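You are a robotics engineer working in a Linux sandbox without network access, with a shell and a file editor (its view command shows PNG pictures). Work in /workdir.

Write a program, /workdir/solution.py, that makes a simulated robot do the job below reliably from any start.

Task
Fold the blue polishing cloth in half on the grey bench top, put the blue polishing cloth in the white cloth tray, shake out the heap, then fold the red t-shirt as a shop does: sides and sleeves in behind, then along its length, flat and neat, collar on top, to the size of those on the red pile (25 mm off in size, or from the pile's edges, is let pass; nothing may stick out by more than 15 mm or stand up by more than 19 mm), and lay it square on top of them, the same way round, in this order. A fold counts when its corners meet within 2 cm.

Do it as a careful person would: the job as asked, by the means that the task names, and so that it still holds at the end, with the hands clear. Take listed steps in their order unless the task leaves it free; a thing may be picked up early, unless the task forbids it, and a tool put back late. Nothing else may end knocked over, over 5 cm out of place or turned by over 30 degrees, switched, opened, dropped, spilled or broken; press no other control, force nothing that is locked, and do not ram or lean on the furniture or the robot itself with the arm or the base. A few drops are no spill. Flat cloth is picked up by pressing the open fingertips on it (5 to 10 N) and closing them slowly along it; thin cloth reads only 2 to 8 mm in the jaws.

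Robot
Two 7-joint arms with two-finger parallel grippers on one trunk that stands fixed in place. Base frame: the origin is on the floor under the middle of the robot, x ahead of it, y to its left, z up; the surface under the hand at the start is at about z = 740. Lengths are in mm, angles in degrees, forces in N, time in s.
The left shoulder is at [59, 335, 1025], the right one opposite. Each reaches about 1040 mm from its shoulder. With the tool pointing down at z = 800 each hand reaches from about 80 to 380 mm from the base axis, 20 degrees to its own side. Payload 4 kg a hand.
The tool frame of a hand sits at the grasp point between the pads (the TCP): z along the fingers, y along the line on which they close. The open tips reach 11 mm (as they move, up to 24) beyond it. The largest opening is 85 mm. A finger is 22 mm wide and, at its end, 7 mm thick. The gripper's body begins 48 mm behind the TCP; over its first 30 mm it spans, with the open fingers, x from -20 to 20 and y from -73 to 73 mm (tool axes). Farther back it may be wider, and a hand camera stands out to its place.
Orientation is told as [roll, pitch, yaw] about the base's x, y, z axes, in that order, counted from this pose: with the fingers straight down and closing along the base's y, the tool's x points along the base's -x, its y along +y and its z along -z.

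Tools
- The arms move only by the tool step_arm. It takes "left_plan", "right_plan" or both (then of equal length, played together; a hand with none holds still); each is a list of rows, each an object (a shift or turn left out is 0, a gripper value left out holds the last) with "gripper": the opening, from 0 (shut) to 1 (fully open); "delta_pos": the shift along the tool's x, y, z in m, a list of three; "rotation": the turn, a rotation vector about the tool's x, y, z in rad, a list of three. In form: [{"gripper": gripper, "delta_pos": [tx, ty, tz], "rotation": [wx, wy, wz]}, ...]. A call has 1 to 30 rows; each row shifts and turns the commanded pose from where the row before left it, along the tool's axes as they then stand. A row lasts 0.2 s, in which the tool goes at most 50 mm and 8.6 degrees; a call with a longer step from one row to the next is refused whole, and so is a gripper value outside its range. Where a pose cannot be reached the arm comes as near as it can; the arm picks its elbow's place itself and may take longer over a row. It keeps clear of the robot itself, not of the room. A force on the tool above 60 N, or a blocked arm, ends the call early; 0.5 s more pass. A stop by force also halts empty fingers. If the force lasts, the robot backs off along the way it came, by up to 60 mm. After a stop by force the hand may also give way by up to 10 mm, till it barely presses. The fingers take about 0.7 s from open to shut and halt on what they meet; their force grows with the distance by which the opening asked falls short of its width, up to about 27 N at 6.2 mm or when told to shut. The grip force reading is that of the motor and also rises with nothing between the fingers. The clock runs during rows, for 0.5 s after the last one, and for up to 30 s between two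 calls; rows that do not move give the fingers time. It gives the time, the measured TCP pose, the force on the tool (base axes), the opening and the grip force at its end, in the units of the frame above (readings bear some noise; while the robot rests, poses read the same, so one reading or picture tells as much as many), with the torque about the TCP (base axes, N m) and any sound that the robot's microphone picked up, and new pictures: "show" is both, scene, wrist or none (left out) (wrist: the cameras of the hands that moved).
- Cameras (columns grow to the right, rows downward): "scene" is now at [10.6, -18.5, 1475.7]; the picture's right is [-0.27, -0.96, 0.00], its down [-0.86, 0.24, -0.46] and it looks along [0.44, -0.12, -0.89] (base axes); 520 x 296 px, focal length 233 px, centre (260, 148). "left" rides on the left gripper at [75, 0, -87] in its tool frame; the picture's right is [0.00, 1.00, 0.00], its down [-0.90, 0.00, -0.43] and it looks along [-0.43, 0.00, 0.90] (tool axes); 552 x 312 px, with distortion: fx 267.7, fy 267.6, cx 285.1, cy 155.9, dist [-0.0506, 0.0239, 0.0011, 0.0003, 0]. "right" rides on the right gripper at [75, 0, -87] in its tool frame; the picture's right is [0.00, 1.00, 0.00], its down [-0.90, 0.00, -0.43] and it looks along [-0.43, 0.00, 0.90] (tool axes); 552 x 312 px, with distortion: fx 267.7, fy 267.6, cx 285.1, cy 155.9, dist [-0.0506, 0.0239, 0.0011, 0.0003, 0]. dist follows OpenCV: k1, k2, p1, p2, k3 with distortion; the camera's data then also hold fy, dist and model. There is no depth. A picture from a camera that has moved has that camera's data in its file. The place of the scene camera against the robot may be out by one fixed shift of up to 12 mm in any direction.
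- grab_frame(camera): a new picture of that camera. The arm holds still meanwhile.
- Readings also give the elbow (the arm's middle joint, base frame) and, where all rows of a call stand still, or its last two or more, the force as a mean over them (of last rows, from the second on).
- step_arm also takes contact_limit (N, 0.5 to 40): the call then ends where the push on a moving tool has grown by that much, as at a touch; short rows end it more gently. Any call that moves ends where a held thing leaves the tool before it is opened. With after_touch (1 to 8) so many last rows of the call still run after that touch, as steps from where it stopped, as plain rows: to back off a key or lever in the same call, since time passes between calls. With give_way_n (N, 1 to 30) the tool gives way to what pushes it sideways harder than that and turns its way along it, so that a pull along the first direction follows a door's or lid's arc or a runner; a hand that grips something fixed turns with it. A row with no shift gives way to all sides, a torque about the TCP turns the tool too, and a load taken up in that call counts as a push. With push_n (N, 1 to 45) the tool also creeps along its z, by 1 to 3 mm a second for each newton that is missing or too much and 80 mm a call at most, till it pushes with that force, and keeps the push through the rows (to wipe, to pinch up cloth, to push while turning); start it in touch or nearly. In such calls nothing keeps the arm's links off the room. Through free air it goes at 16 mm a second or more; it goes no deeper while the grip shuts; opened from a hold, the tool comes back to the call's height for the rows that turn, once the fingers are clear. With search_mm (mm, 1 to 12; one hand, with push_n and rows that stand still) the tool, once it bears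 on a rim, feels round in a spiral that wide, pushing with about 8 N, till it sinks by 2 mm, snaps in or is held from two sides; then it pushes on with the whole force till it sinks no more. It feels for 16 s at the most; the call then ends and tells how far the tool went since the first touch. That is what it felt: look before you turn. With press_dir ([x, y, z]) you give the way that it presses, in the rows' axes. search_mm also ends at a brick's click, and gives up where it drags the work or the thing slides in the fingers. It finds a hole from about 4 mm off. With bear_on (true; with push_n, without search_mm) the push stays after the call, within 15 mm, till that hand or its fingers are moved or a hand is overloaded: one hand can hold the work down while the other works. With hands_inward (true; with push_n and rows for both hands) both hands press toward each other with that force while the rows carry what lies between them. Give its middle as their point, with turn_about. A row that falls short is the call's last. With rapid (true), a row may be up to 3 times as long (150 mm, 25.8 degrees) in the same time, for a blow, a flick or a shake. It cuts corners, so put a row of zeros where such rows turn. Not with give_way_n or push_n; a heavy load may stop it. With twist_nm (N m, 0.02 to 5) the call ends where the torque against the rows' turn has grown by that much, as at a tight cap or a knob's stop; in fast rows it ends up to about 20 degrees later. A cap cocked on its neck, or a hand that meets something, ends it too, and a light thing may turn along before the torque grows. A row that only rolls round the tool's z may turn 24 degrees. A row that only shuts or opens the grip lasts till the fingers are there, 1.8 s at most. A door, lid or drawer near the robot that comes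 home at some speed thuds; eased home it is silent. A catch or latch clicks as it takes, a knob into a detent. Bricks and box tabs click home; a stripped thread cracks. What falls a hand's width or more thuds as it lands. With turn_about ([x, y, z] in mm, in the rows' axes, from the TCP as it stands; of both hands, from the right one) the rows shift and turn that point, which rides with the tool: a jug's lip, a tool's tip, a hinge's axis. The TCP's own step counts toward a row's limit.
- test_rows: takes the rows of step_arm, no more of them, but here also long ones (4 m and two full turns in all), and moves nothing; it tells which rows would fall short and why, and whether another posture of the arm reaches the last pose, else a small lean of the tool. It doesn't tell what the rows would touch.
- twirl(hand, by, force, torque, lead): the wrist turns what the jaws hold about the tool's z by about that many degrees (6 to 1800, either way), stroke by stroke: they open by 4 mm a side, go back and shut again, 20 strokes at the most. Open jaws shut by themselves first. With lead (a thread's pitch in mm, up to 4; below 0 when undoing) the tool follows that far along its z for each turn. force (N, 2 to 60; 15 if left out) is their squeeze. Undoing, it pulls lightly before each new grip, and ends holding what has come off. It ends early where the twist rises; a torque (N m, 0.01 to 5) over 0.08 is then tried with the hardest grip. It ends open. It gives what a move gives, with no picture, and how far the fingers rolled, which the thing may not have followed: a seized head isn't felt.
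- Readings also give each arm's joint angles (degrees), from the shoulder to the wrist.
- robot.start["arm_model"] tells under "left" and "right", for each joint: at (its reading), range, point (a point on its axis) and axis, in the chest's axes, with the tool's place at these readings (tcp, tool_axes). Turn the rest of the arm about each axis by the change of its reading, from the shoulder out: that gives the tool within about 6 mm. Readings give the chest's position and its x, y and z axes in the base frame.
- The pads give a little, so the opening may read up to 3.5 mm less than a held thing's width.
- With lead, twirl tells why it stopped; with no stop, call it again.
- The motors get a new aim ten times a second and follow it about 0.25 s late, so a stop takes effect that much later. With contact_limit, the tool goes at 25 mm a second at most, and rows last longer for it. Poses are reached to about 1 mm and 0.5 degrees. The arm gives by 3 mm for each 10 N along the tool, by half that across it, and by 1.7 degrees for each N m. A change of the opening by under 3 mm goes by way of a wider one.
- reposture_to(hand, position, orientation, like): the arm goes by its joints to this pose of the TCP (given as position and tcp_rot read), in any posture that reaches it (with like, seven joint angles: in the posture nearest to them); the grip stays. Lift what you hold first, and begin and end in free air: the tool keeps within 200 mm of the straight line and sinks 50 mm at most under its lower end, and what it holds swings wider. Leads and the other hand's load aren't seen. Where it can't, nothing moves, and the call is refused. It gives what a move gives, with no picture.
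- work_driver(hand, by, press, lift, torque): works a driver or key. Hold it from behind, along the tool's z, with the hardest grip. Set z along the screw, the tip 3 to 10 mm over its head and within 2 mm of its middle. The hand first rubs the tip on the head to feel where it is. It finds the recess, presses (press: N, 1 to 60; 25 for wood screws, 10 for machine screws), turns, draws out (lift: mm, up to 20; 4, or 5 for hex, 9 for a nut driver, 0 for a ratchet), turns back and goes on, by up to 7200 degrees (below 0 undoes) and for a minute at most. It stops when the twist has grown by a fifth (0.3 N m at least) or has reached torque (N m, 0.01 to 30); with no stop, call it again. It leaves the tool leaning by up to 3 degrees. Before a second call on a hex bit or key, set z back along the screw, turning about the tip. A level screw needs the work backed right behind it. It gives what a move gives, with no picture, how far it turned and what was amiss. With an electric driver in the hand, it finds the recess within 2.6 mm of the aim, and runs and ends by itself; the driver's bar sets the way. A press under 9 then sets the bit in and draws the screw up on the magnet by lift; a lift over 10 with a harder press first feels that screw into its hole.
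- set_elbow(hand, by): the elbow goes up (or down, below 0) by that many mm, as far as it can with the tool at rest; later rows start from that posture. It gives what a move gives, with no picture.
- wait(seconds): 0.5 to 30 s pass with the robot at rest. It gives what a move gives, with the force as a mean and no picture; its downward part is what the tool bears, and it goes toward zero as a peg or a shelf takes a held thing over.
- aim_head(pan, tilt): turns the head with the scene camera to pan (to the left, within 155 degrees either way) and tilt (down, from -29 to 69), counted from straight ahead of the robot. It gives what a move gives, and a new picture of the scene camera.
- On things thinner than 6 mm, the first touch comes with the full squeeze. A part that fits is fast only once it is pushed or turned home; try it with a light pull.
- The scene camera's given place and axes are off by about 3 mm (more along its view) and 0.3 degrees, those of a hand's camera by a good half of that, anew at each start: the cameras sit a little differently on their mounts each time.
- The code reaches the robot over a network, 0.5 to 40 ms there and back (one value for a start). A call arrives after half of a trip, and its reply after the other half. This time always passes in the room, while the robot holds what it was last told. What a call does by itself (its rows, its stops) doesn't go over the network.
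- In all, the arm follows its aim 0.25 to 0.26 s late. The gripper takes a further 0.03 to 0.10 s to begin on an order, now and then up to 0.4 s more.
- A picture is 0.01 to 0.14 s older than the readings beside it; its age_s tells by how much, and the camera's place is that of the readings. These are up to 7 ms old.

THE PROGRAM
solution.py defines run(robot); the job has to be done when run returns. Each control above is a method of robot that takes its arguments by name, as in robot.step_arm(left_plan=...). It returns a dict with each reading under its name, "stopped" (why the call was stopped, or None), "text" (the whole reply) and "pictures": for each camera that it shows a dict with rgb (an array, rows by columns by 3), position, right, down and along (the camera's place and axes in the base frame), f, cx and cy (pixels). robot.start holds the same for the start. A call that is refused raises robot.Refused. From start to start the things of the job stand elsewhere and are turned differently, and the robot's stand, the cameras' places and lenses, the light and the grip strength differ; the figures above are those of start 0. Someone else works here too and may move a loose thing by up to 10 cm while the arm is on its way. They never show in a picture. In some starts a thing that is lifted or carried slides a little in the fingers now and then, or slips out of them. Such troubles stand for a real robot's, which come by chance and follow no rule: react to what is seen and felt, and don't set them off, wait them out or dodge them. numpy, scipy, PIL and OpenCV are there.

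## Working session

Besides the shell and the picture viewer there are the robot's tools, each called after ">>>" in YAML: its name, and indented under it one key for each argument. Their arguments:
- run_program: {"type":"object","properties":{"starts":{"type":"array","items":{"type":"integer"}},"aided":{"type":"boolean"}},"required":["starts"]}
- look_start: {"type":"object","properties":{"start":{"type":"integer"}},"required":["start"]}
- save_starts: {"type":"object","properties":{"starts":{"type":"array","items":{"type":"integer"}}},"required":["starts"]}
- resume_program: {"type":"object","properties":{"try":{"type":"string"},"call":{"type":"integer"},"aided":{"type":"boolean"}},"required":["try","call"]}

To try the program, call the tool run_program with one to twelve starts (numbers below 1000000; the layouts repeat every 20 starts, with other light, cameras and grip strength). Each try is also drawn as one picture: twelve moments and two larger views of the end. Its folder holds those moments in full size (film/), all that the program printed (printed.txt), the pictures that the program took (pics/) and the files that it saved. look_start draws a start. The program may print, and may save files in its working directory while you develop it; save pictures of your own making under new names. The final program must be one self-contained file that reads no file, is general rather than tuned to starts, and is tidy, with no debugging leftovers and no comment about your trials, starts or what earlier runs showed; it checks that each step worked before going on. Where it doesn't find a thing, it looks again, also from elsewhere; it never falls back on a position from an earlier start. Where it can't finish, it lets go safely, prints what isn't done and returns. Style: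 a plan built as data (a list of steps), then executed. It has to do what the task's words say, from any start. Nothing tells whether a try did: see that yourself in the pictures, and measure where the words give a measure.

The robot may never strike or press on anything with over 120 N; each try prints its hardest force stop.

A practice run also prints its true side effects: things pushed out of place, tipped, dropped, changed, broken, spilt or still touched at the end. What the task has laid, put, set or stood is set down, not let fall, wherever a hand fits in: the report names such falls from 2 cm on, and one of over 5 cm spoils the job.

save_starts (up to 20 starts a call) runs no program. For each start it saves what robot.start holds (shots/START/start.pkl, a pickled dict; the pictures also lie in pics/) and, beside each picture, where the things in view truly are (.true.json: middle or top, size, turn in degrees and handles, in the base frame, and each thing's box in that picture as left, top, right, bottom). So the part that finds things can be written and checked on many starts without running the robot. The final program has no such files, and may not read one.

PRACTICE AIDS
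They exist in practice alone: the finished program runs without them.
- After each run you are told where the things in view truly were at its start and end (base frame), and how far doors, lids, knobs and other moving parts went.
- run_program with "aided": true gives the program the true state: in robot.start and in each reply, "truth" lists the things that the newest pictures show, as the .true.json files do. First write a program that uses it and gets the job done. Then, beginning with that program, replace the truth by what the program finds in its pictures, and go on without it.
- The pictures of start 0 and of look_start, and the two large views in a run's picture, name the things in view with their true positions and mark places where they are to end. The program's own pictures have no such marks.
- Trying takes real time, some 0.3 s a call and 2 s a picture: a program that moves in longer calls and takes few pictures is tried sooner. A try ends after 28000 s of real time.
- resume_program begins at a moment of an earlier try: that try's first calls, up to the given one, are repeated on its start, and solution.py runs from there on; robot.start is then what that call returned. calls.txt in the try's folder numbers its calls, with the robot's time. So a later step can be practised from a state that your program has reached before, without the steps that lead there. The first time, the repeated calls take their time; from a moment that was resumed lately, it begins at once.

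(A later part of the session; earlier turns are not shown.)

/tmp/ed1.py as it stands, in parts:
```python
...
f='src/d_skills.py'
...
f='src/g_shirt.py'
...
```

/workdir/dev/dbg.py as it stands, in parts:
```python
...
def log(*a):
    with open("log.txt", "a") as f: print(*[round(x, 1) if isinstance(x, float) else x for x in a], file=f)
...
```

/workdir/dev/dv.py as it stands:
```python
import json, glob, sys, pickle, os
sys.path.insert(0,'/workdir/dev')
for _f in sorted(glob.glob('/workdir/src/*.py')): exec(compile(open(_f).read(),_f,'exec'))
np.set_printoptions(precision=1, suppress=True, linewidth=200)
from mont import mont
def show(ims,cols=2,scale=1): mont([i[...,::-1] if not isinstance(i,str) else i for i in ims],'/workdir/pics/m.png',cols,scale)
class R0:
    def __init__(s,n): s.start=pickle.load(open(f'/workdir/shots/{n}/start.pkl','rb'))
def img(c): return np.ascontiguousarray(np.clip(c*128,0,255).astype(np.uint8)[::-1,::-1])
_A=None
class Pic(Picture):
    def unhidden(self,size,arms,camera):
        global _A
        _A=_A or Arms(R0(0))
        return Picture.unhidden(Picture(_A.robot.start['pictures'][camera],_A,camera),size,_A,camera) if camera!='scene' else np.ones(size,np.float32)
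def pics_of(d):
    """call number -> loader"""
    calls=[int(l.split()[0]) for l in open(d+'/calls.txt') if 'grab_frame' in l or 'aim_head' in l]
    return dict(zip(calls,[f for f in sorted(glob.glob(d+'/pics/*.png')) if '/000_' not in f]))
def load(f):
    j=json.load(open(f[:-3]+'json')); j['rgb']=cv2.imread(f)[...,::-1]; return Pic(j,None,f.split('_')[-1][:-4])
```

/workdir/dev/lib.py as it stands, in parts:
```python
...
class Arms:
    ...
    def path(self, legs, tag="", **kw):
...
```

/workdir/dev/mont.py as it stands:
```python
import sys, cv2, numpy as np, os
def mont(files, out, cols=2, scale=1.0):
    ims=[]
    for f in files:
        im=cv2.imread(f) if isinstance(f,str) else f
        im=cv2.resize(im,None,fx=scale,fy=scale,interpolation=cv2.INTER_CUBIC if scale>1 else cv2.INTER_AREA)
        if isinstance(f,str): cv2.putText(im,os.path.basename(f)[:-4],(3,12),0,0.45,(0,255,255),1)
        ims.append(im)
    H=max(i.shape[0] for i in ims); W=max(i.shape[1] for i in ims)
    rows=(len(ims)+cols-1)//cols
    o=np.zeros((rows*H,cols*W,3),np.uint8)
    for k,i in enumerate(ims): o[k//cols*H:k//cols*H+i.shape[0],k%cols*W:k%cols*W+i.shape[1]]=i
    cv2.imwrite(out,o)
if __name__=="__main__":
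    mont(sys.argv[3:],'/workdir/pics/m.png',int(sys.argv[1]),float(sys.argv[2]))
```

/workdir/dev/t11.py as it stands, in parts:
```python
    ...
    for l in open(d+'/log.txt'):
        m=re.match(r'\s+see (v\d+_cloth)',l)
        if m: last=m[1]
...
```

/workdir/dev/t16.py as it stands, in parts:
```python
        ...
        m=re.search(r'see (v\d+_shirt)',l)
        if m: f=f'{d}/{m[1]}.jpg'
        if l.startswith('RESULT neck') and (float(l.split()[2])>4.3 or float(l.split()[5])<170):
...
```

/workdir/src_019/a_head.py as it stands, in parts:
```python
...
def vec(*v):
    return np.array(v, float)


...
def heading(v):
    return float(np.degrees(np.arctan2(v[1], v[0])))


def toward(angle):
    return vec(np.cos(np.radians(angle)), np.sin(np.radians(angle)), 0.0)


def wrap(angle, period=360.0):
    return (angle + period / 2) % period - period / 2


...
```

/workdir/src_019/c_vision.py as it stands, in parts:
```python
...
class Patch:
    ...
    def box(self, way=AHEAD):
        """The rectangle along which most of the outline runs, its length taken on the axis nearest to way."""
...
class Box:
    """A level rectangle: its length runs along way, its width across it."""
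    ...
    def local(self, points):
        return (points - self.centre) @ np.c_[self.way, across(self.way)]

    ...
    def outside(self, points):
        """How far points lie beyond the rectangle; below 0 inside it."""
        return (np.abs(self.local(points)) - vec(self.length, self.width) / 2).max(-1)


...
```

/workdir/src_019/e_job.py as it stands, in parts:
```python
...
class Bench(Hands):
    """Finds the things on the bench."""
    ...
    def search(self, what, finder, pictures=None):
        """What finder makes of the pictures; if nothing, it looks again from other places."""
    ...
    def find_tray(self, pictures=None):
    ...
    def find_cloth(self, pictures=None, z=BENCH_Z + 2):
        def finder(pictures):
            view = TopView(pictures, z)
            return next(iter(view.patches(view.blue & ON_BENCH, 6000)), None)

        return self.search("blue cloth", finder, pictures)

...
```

View /workdir/pics/m.png

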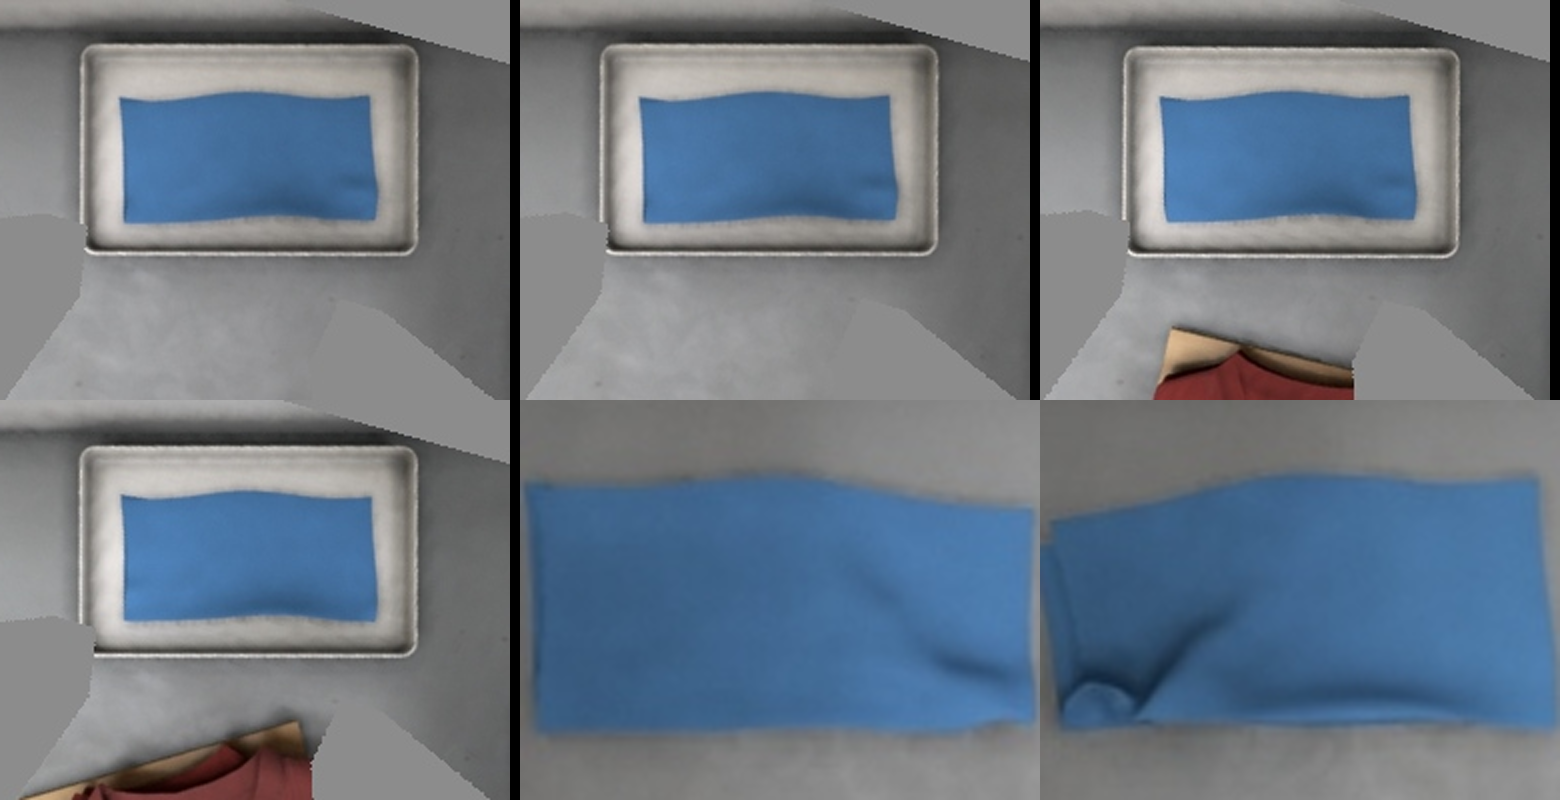

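```bash
cd /workdir; cat dev/t15.py dev/t17.py; sed -n 1,60p dev/lib.py | head -30; cat runs/020_start108/pics/322_right.json | head -c 900; head -5 runs/020_start108/calls.txt | cut -c1-300
```

```text
from dv import *
import re
ims=[]
for n in sys.argv[2:]:
    d=f'/workdir/runs/{sys.argv[1]}_start{n}'; P=pics_of(d)
    v=[int(m) for m in re.findall(r'see v(\d+)_pile',open(d+'/log.txt').read())]
    for k in (v[-3],v[-1]):
        ims.append(cv2.resize(cv2.imread(P[k])[:220,175:395],None,fx=1.7,fy=1.7,interpolation=2))
mont(ims,'/workdir/pics/m.png',4)
from dv import *
import re
for d in sorted(glob.glob('/workdir/runs/01[0-9]_start*')):
    if not os.path.exists(d+'/log.txt'): continue
    P=None;mid='';step=''
    for l in open(d+'/log.txt'):
        m=re.match(r'.*T shirt (\S+) neck (\S+)',l)
        if m: C=np.array(eval(m[1])+[eval(m[2])],float)
        if 'T folded' in l: p=l.split(); P=Box(vec(*eval(p[4])),toward(float(p[5])+90),372,286)
        m=re.search(r'see v(\d+)_pile',l)
        if m: k=int(m[1])
        if l.startswith('RESULT mid'): mid=l[11:].strip()
        if l.startswith('RESULT strip'): strip=re.sub(r'\.','',l[13:].split('top')[0])
        if l.startswith('RESULT packet') and P and mid:
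            view=TopView([load(pics_of(d)[k])],PACKET_Z); pk=min(view.patches(closed(view.red,8),45000),key=lambda p:norm(p.centre-P.centre))
            e,neck=find_neck(pk,heading(P.way)+np.arange(-10,11,5),100); L=P.local(C)
            print(d[14:],mid,'| neck',L[4].round(),'hem',L[:2].mean(0).round(),round(np.ptp(L[:2,1])),'| seen',round(e,1),P.local(neck.centre).round(),round(heading(neck.way)-heading(P.way)),P.extents(pk.edge).T.ravel().round()); mid=''
import time, os, pickle
import numpy as np
import cv2
from scipy.spatial.transform import Rotation as Rot

HANDS = ("left", "right")
SIDE = {"left": 1.0, "right": -1.0}
OTHER = {"left": "right", "right": "left"}
DOWN = np.diag([-1.0, 1.0, -1.0])
UP = np.array([0.0, 0.0, 1.0])

def log(*a, **k):
    with open("log.txt", "a") as f: print(*a, file=f)
np.set_printoptions(precision=1, suppress=True, linewidth=200)
def vec(*v): return np.array(v, float)
def unit(v): return np.asarray(v, float) / max(np.linalg.norm(v), 1e-9)
def from_rpy(a): return Rot.from_euler("xyz", a, degrees=True).as_matrix() @ DOWN
def to_rpy(R): return [float(v) for v in Rot.from_matrix(R @ DOWN).as_euler("xyz", degrees=True)]
def aim(az=0.0, tilt=0.0, spin=0.0):
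    return Rot.from_euler("ZYZ", [az, -tilt, 180 + spin], degrees=True).as_matrix() @ DOWN

class Chain:
    def __init__(self, start, hand):
        m = start["arm_model"][hand]
        o = vec(*start["chest position"])
        self.q0 = np.radians(m["at"]); self.lim = np.radians(m["range"])
        self.points = np.array(m["point"]) + o
        self.axes = np.array([unit(a) for a in m["axis"]])
        self.tcp = np.array(m["tcp"]) + o
        self.R = np.array(m["tool_axes"]).T
{"position": [346.3, 229.8, 1144.1], "right": [0.8898, -0.4563, -0.0014], "down": [-0.4483, -0.8748, 0.1834], "along": [-0.085, -0.1626, -0.983], "f": 267.7, "cx": 285.1, "cy": 155.9, "fy": 267.6, "dist": [-0.0506, 0.0239, 0.0011, 0.0003, 0], "model": "radial", "age_s": 0.034}1 1.1 s aim_head
2 4.3 s step_arm
3 12.8 s reposture_to
4 13.5 s step_arm
5 13.5 s grab_frame
```

```bash
cd /workdir; cat dev/dv.py; cat > dev/t19.py <<'E'
"""tray fits against the truth"""
from dv import *
import re
ims=[];errs=[]
import dv
fr=dv.fit_rim
def spy(view,floor):
    global FL,VW; FL,VW=floor,view; return fr(view,floor)
dv.fit_rim=spy
for d in sorted(sum([glob.glob(f'/workdir/runs/{r}*') for r in sys.argv[1:]],[])):
    P=pics_of(d); T=None
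    for l in open(d+'/log.txt'):
        if 'T white cloth tray' in l: p=l.split(); T=Box(vec(*eval(p[4])),toward(float(p[5])),320,200)
        m=re.search(r'see v(\d+)_tray',l)
        if m and T and int(m[1]) in P and 'scene' not in P[int(m[1])]:
            j=Bench.__new__(Bench); j.search=lambda w,f,p:f(p)
            b=j.find_tray([load(P[int(m[1])])])
            if b is None: print(d[-12:],m[1],'none'); continue
            e=[*(b.centre-T.centre)[:2],wrap(heading(b.way)-heading(T.way),180)]; errs.append(e)
            if abs(e[2])>1.5 or np.hypot(*e[:2])>7:
                print(d[-12:],m[1],T.centre[:2],np.round(e,1),'floor',(FL.centre-T.centre)[:2].round(),round(wrap(heading(FL.way)-heading(T.way),180),1),round(FL.length),round(FL.width))
print(len(errs),np.percentile(np.abs(errs),[50,95,100],axis=0).round(1).tolist())
E
cd dev; python t19.py 020 019
```

```text
import json, glob, sys, pickle, os
sys.path.insert(0,'/workdir/dev')
for _f in sorted(glob.glob('/workdir/src/*.py')): exec(compile(open(_f).read(),_f,'exec'))
np.set_printoptions(precision=1, suppress=True, linewidth=200)
from mont import mont
def show(ims,cols=2,scale=1): mont([i[...,::-1] if not isinstance(i,str) else i for i in ims],'/workdir/pics/m.png',cols,scale)
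class R0:
    def __init__(s,n): s.start=pickle.load(open(f'/workdir/shots/{n}/start.pkl','rb'))
def img(c): return np.ascontiguousarray(np.clip(c*128,0,255).astype(np.uint8)[::-1,::-1])
_A=None
class Pic(Picture):
    def unhidden(self,size,arms,camera):
        global _A
        _A=_A or Arms(R0(0))
        return Picture.unhidden(Picture(_A.robot.start['pictures'][camera],_A,camera),size,_A,camera) if camera!='scene' else np.ones(size,np.float32)
def pics_of(d):
    """call number -> loader"""
    calls=[int(l.split()[0]) for l in open(d+'/calls.txt') if 'grab_frame' in l or 'aim_head' in l]
    return dict(zip(calls,[f for f in sorted(glob.glob(d+'/pics/*.png')) if '/000_' not in f]))
def load(f):
    j=json.load(open(f[:-3]+'json')); j['rgb']=cv2.imread(f)[...,::-1]; return Pic(j,None,f.split('_')[-1][:-4])
020_start108 241 none
020_start119 275 [ 873. -567.] [-1.9 -2.2  2.2] floor [14. 12.] 10.2 307 189
217 [[1.0, 1.2, 0.3], [3.0, 3.2, 0.8], [5.3, 4.6, 2.2]]
```

```bash
cd /workdir; cat > dev/bv5.py <<'E'
"""sequence of blue views with the action before: bv5.py run start first count"""
import sys,re,cv2,numpy as np
from mont import mont
d=f'/workdir/runs/{sys.argv[1]}_start{sys.argv[2]}'; ims=[]; act=''; C=None; g=[]
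px=lambda p:(int((538-p[1])/2-90),int((1026-p[0])/2-40))
for l in open(d+'/log.txt'):
    m=re.match(r'\[.*\] (halve|lay_by_\w+|stow_cloth|\w+)/pinch ',l)
    if m: act=m[1]
    if 'pinch/stroke' in l and ims:
        for p in re.findall(r'\| [lr] (\S+)',l): cv2.circle(ims[-1],px(eval(p)),3,(0,0,255),-1)
    if 'FAILED' in l: act+='!'
    m=re.search(r'see (v\d+_cloth)',l)
    if m:
        im=cv2.imread(f'{d}/{m[1]}.jpg')[40:240,90:300].copy()
        if not act and ims: cv2.putText(im,last,(2,12),0,.4,(0,255,255)); ims[-1]=im; continue
        last=m[1][1:4]+' '+act.split('_')[-1]; cv2.putText(im,last,(2,12),0,.4,(0,255,255)); ims.append(im); act=''
a=int(sys.argv[3]); mont(ims[a:a+int(sys.argv[4])],'/workdir/pics/m.png',8)
E
cd dev; python bv5.py 020 110 0 48
```

```text
(no output)
```

View /workdir/pics/m.png

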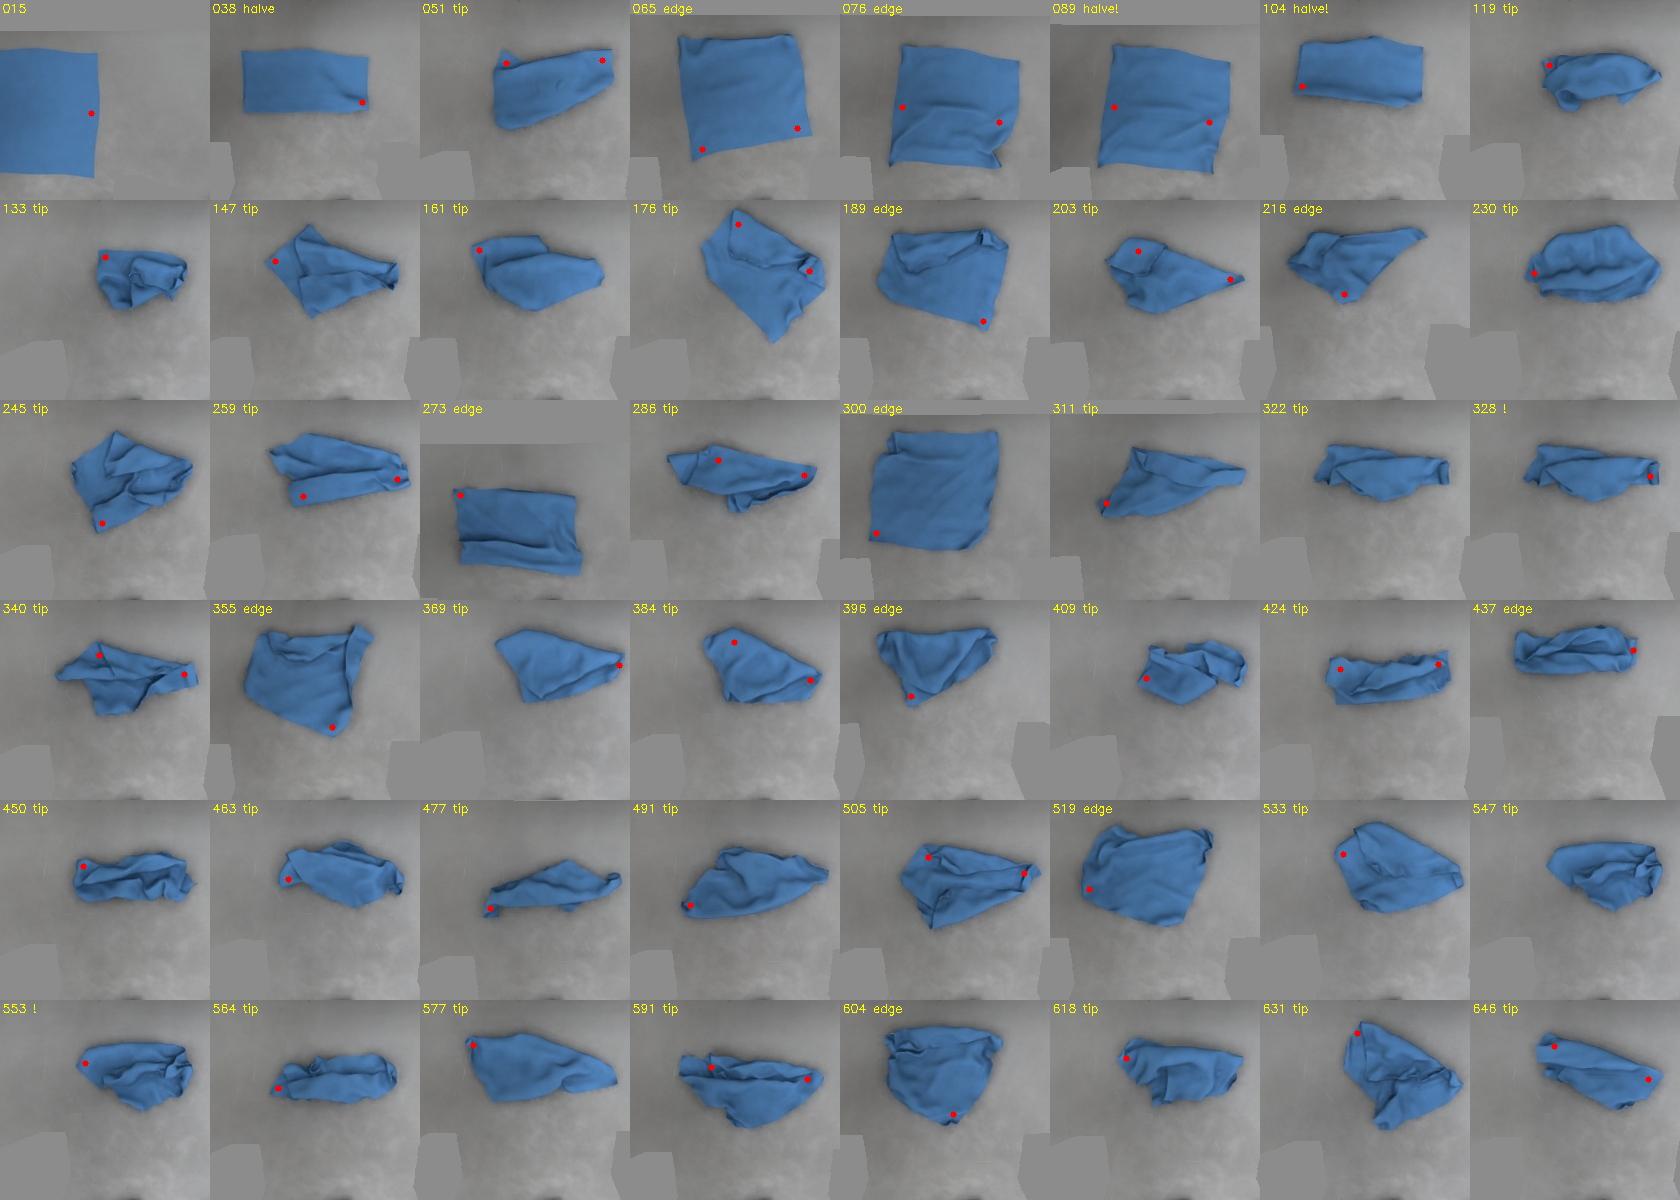

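```bash
cd /workdir; cat > dev/t20.py <<'E'
from dv import *
import re
rows=[]
for d in sorted(glob.glob('/workdir/runs/01[2-9]_start*')+glob.glob('/workdir/runs/02*_start*')):
    if not os.path.exists(d+'/log.txt'): continue
    P=pics_of(d); G=None; seen=set()
    for l in open(d+'/log.txt'):
        if 'T blue gap' in l: p=l.split(); G=eval(p[3])[:2],eval(p[4])[:2]; c=eval(p[6])
        m=re.search(r'see v(\d+)_cloth (\S+) \S+ (\d+) (\d+)',l)
        if m and G and 95<int(m[3])<160 and 215<int(m[4])<290 and int(m[1]) in P and str(G) not in seen:
            seen.add(str(G)); j=Bench.__new__(Bench); j.search=lambda w,f,p:f(p)
            k=j.find_cloth([load(P[int(m[1])])],eval(m[2])[2])
            if k is None: continue
            rows.append((max(map(norm,G)),d,int(m[1]),G,k.edge,k.box(),k.area))
pickle.dump([(g,d,v,G,e,(b.centre,b.way,b.length,b.width),a) for g,d,v,G,e,b,a in rows],open('/tmp/folds.pkl','wb'))
E
cat > dev/t21.py <<'E'
from dv import *
rows=sorted(pickle.load(open('/tmp/folds.pkl','rb')),key=lambda r:r[0]); F=[]
for g,d,v,G,e,b,a in rows:
    b=Box(*b); L=b.local(e); o=b.outside(e)
    f=[b.length,b.width,np.ptp(L[L[:,0]>25,1]),o.max(),-o.min(),a/312.5]; F.append(f)
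    old=abs(f[0]-125)<11 and abs(f[1]-250)<12 and f[2]<260 and max(f[3:5])<12
    if g>13 and g<70 or not old and g<70: print(d[14:].replace('_start',':'),v,round(g),str(G).replace(' ',''),*np.round(f).astype(int),'OK' if old else '')
F=np.array(F); g=np.array([r[0] for r in rows]); print((g<13).sum(),F[g<13].min(0),F[g<13].max(0)); print(sorted(F[g>70][:,3:5].max(1).round().tolist())[:20])
E
cd dev; python t20.py; python t21.py
```

```text
013:30 44 3 ([2,2],[-1,2]) 111 248 252 12 8 88 
012:15 66 6 ([5,3],[1,2]) 121 249 251 6 13 96 
013:22 45 8 ([8,0],[-1,-3]) 98 248 246 15 7 79 
012:12 33 9 ([2,9],[5,8]) 124 254 256 4 13 99 
017:72 30 10 ([1,10],[-2,6]) 122 248 253 7 14 96 
017:76 60 10 ([5,9],[2,3]) 122 236 249 14 18 91 
014:37 34 11 ([-5,5],[10,-5]) 106 235 243 10 16 79 
013:20 41 13 ([3,4],[-10,8]) 123 252 255 5 13 98 
013:25 72 13 ([2,13],[-2,12]) 117 250 258 5 20 90 
012:15 79 13 ([5,7],[12,6]) 122 250 250 5 8 97 OK
012:8 55 13 ([5,6],[12,6]) 123 253 254 3 8 100 OK
013:25 60 14 ([3,10],[8,11]) 119 250 256 4 8 94 OK
013:31 21 14 ([2,9],[11,8]) 122 251 255 4 8 98 OK
015:52 110 14 ([13,5],[8,-7]) 117 243 246 6 11 91 OK
015:46 52 14 ([11,9],[-1,7]) 118 251 252 7 10 94 OK
012:11 33 15 ([3,11],[11,10]) 125 257 259 4 10 103 OK
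020:117 33 16 ([-11,11],[-2,9]) 121 251 256 7 15 96 
016:70 24 16 ([-7,10],[-13,9]) 129 258 258 5 10 106 OK
015:54 27 17 ([-9,14],[2,13]) 122 256 259 5 10 100 OK
012:10 50 17 ([1,14],[-8,15]) 120 253 258 4 11 95 OK
015:55 52 17 ([4,8],[15,8]) 122 249 252 3 8 97 OK
016:70 50 17 ([-15,8],[-1,5]) 127 238 250 7 15 94 
014:36 43 17 ([17,-1],[2,0]) 122 247 248 4 5 96 OK
015:46 30 17 ([-13,11],[-4,11]) 123 253 257 7 8 100 OK
017:72 42 17 ([6,16],[-1,7]) 121 251 254 6 13 96 
013:29 74 17 ([4,6],[17,3]) 121 250 253 3 7 97 OK
014:43 47 17 ([17,3],[2,-2]) 123 226 216 12 26 85 
015:45 51 18 ([3,10],[14,11]) 122 253 254 2 10 99 OK
014:39 46 18 ([7,6],[6,17]) 121 243 252 9 23 92 
014:39 57 18 ([5,7],[6,17]) 121 243 239 11 13 93 
014:32 47 18 ([4,8],[17,7]) 124 251 254 3 5 99 OK
017:79 26 19 ([19,-2],[-2,-5]) 124 248 251 4 5 99 OK
013:27 60 20 ([3,10],[17,10]) 122 254 257 3 10 99 OK
013:25 44 21 ([4,8],[20,6]) 122 250 253 2 8 98 OK
013:24 76 21 ([12,10],[21,0]) 122 249 252 4 8 97 OK
015:54 49 21 ([-7,17],[11,18]) 118 255 260 6 10 96 
014:34 50 21 ([20,-7],[-2,-8]) 122 246 252 6 5 97 OK
014:43 88 21 ([2,-8],[4,-21]) 123 254 256 2 15 98 
015:48 312 22 ([5,8],[21,6]) 124 251 255 3 7 99 OK
020:118 65 22 ([-20,9],[3,9]) 119 251 256 7 6 96 OK
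017:74 25 22 ([18,13],[4,13]) 114 255 260 6 9 93 
020:118 37 22 ([-21,8],[2,9]) 118 251 255 8 6 95 OK
013:25 81 23 ([-5,22],[9,17]) 116 251 256 5 14 90 
015:48 52 23 ([4,8],[22,7]) 123 250 254 3 6 99 OK
017:73 50 24 ([-23,6],[-1,-4]) 111 244 244 5 11 86 
016:71 21 24 ([3,-2],[-24,-1]) 122 245 245 5 13 95 
013:20 53 24 ([1,5],[-16,18]) 122 252 255 5 12 97 OK
018:88 259 24 ([4,11],[22,10]) 123 252 256 4 10 99 OK
018:88 52 24 ([5,12],[21,12]) 123 252 257 3 10 99 OK
012:16 55 25 ([2,19],[18,17]) 121 254 260 4 15 98 
015:50 53 25 ([24,-7],[-2,-7]) 122 248 254 7 5 97 OK
013:22 76 25 ([-20,15],[22,12]) 112 242 258 12 12 87 
013:31 42 25 ([0,13],[21,14]) 123 254 259 3 13 100 
016:68 43 25 ([3,7],[25,5]) 122 244 252 6 5 95 OK
014:35 22 28 ([4,7],[-27,7]) 121 250 250 4 13 95 
017:75 30 28 ([-4,11],[26,11]) 119 245 252 5 19 90 
013:21 65 29 ([7,1],[-29,0]) 123 247 245 4 5 97 OK
014:39 21 29 ([-28,9],[4,10]) 121 250 252 5 11 96 OK
017:72 53 30 ([3,30],[2,4]) 119 250 251 7 12 95 
020:110 104 30 ([27,14],[-22,10]) 121 252 249 12 13 97 
014:41 23 31 ([-4,20],[24,19]) 120 256 264 5 16 98 
017:79 40 31 ([-7,-6],[30,-7]) 112 245 251 8 7 88 
013:21 46 31 ([3,1],[-31,0]) 121 249 247 3 6 97 OK
012:11 57 31 ([4,17],[27,16]) 124 256 263 7 14 102 
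016:71 44 32 ([0,-4],[-32,-1]) 118 236 240 5 15 87 
015:52 28 33 ([-26,20],[0,20]) 129 258 264 7 14 106 
014:39 80 34 ([1,7],[11,32]) 117 238 247 7 15 88 
015:51 32 34 ([-30,16],[-2,17]) 129 255 262 9 13 105 
013:31 56 35 ([2,16],[31,16]) 124 253 262 8 12 100 
014:37 23 36 ([-35,7],[-4,9]) 128 245 252 8 15 98 
018:93 27 36 ([-34,11],[-2,13]) 127 251 247 9 11 101 OK
017:81 16 36 ([-32,16],[-3,17]) 133 254 261 7 12 107 
017:73 39 36 ([0,15],[33,14]) 97 246 242 3 11 75 
012:12 54 37 ([1,20],[33,17]) 121 254 260 4 14 98 
016:62 24 38 ([-36,11],[-4,13]) 123 248 247 8 8 97 OK
017:80 41 38 ([7,20],[32,20]) 122 257 264 10 16 99 
013:31 100 38 ([-2,-7],[-38,-1]) 109 219 194 11 32 71 
018:93 49 38 ([-33,19],[1,17]) 134 253 262 8 13 106 
017:80 53 41 ([21,17],[37,17]) 126 256 262 7 14 103 
013:23 59 43 ([-41,0],[-43,-5]) 109 246 245 5 8 85 
013:23 78 44 ([-22,21],[39,21]) 119 241 260 15 16 90 
017:74 34 45 ([29,17],[42,16]) 132 256 247 4 14 106 
016:62 46 45 ([-45,0],[-29,5]) 129 228 240 12 20 91 
017:73 62 46 ([-44,12],[-22,5]) 126 246 249 4 12 97 OK
014:43 61 46 ([31,34],[-28,37]) 119 246 254 11 25 90 
017:78 42 49 ([48,-8],[-2,-12]) 124 247 246 7 5 98 OK
014:43 129 49 ([19,18],[-34,35]) 124 224 243 12 29 84 
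013:22 64 50 ([-23,-44],[-39,31]) 115 238 227 8 29 84 
014:37 46 54 ([-44,32],[23,21]) 125 239 240 15 14 95 
014:39 93 55 ([-54,-9],[4,39]) 110 233 240 9 15 82 
013:31 125 57 ([15,4],[-39,41]) 116 219 206 9 27 76 
014:43 100 57 ([0,-14],[42,-38]) 98 224 221 25 17 69 
018:93 74 59 ([-54,-23],[4,30]) 136 223 236 14 21 95 
014:39 103 59 ([-56,-20],[4,40]) 110 222 234 11 16 78 
015:51 44 60 ([-25,55],[-49,29]) 101 236 226 17 27 72 
013:24 90 61 ([-7,36],[49,36]) 122 263 261 12 24 101 
017:80 65 62 ([23,23],[56,26]) 134 257 246 7 19 108 
013:23 43 64 ([-32,-5],[-63,-8]) 111 246 250 7 13 86 
013:31 112 65 ([-37,-6],[-59,27]) 114 222 209 6 23 77 
017:74 43 66 ([33,27],[62,23]) 136 256 249 11 15 111 
183 [ 98.  235.1 243.3   1.8   3.6  78.9] [126.5 256.5 258.   15.2  17.6 103. ]
[10.0, 12.0, 13.0, 13.0, 13.0, 13.0, 15.0, 15.0, 16.0, 16.0, 17.0, 17.0, 18.0, 19.0, 20.0, 20.0, 20.0, 22.0, 22.0, 22.0]
```

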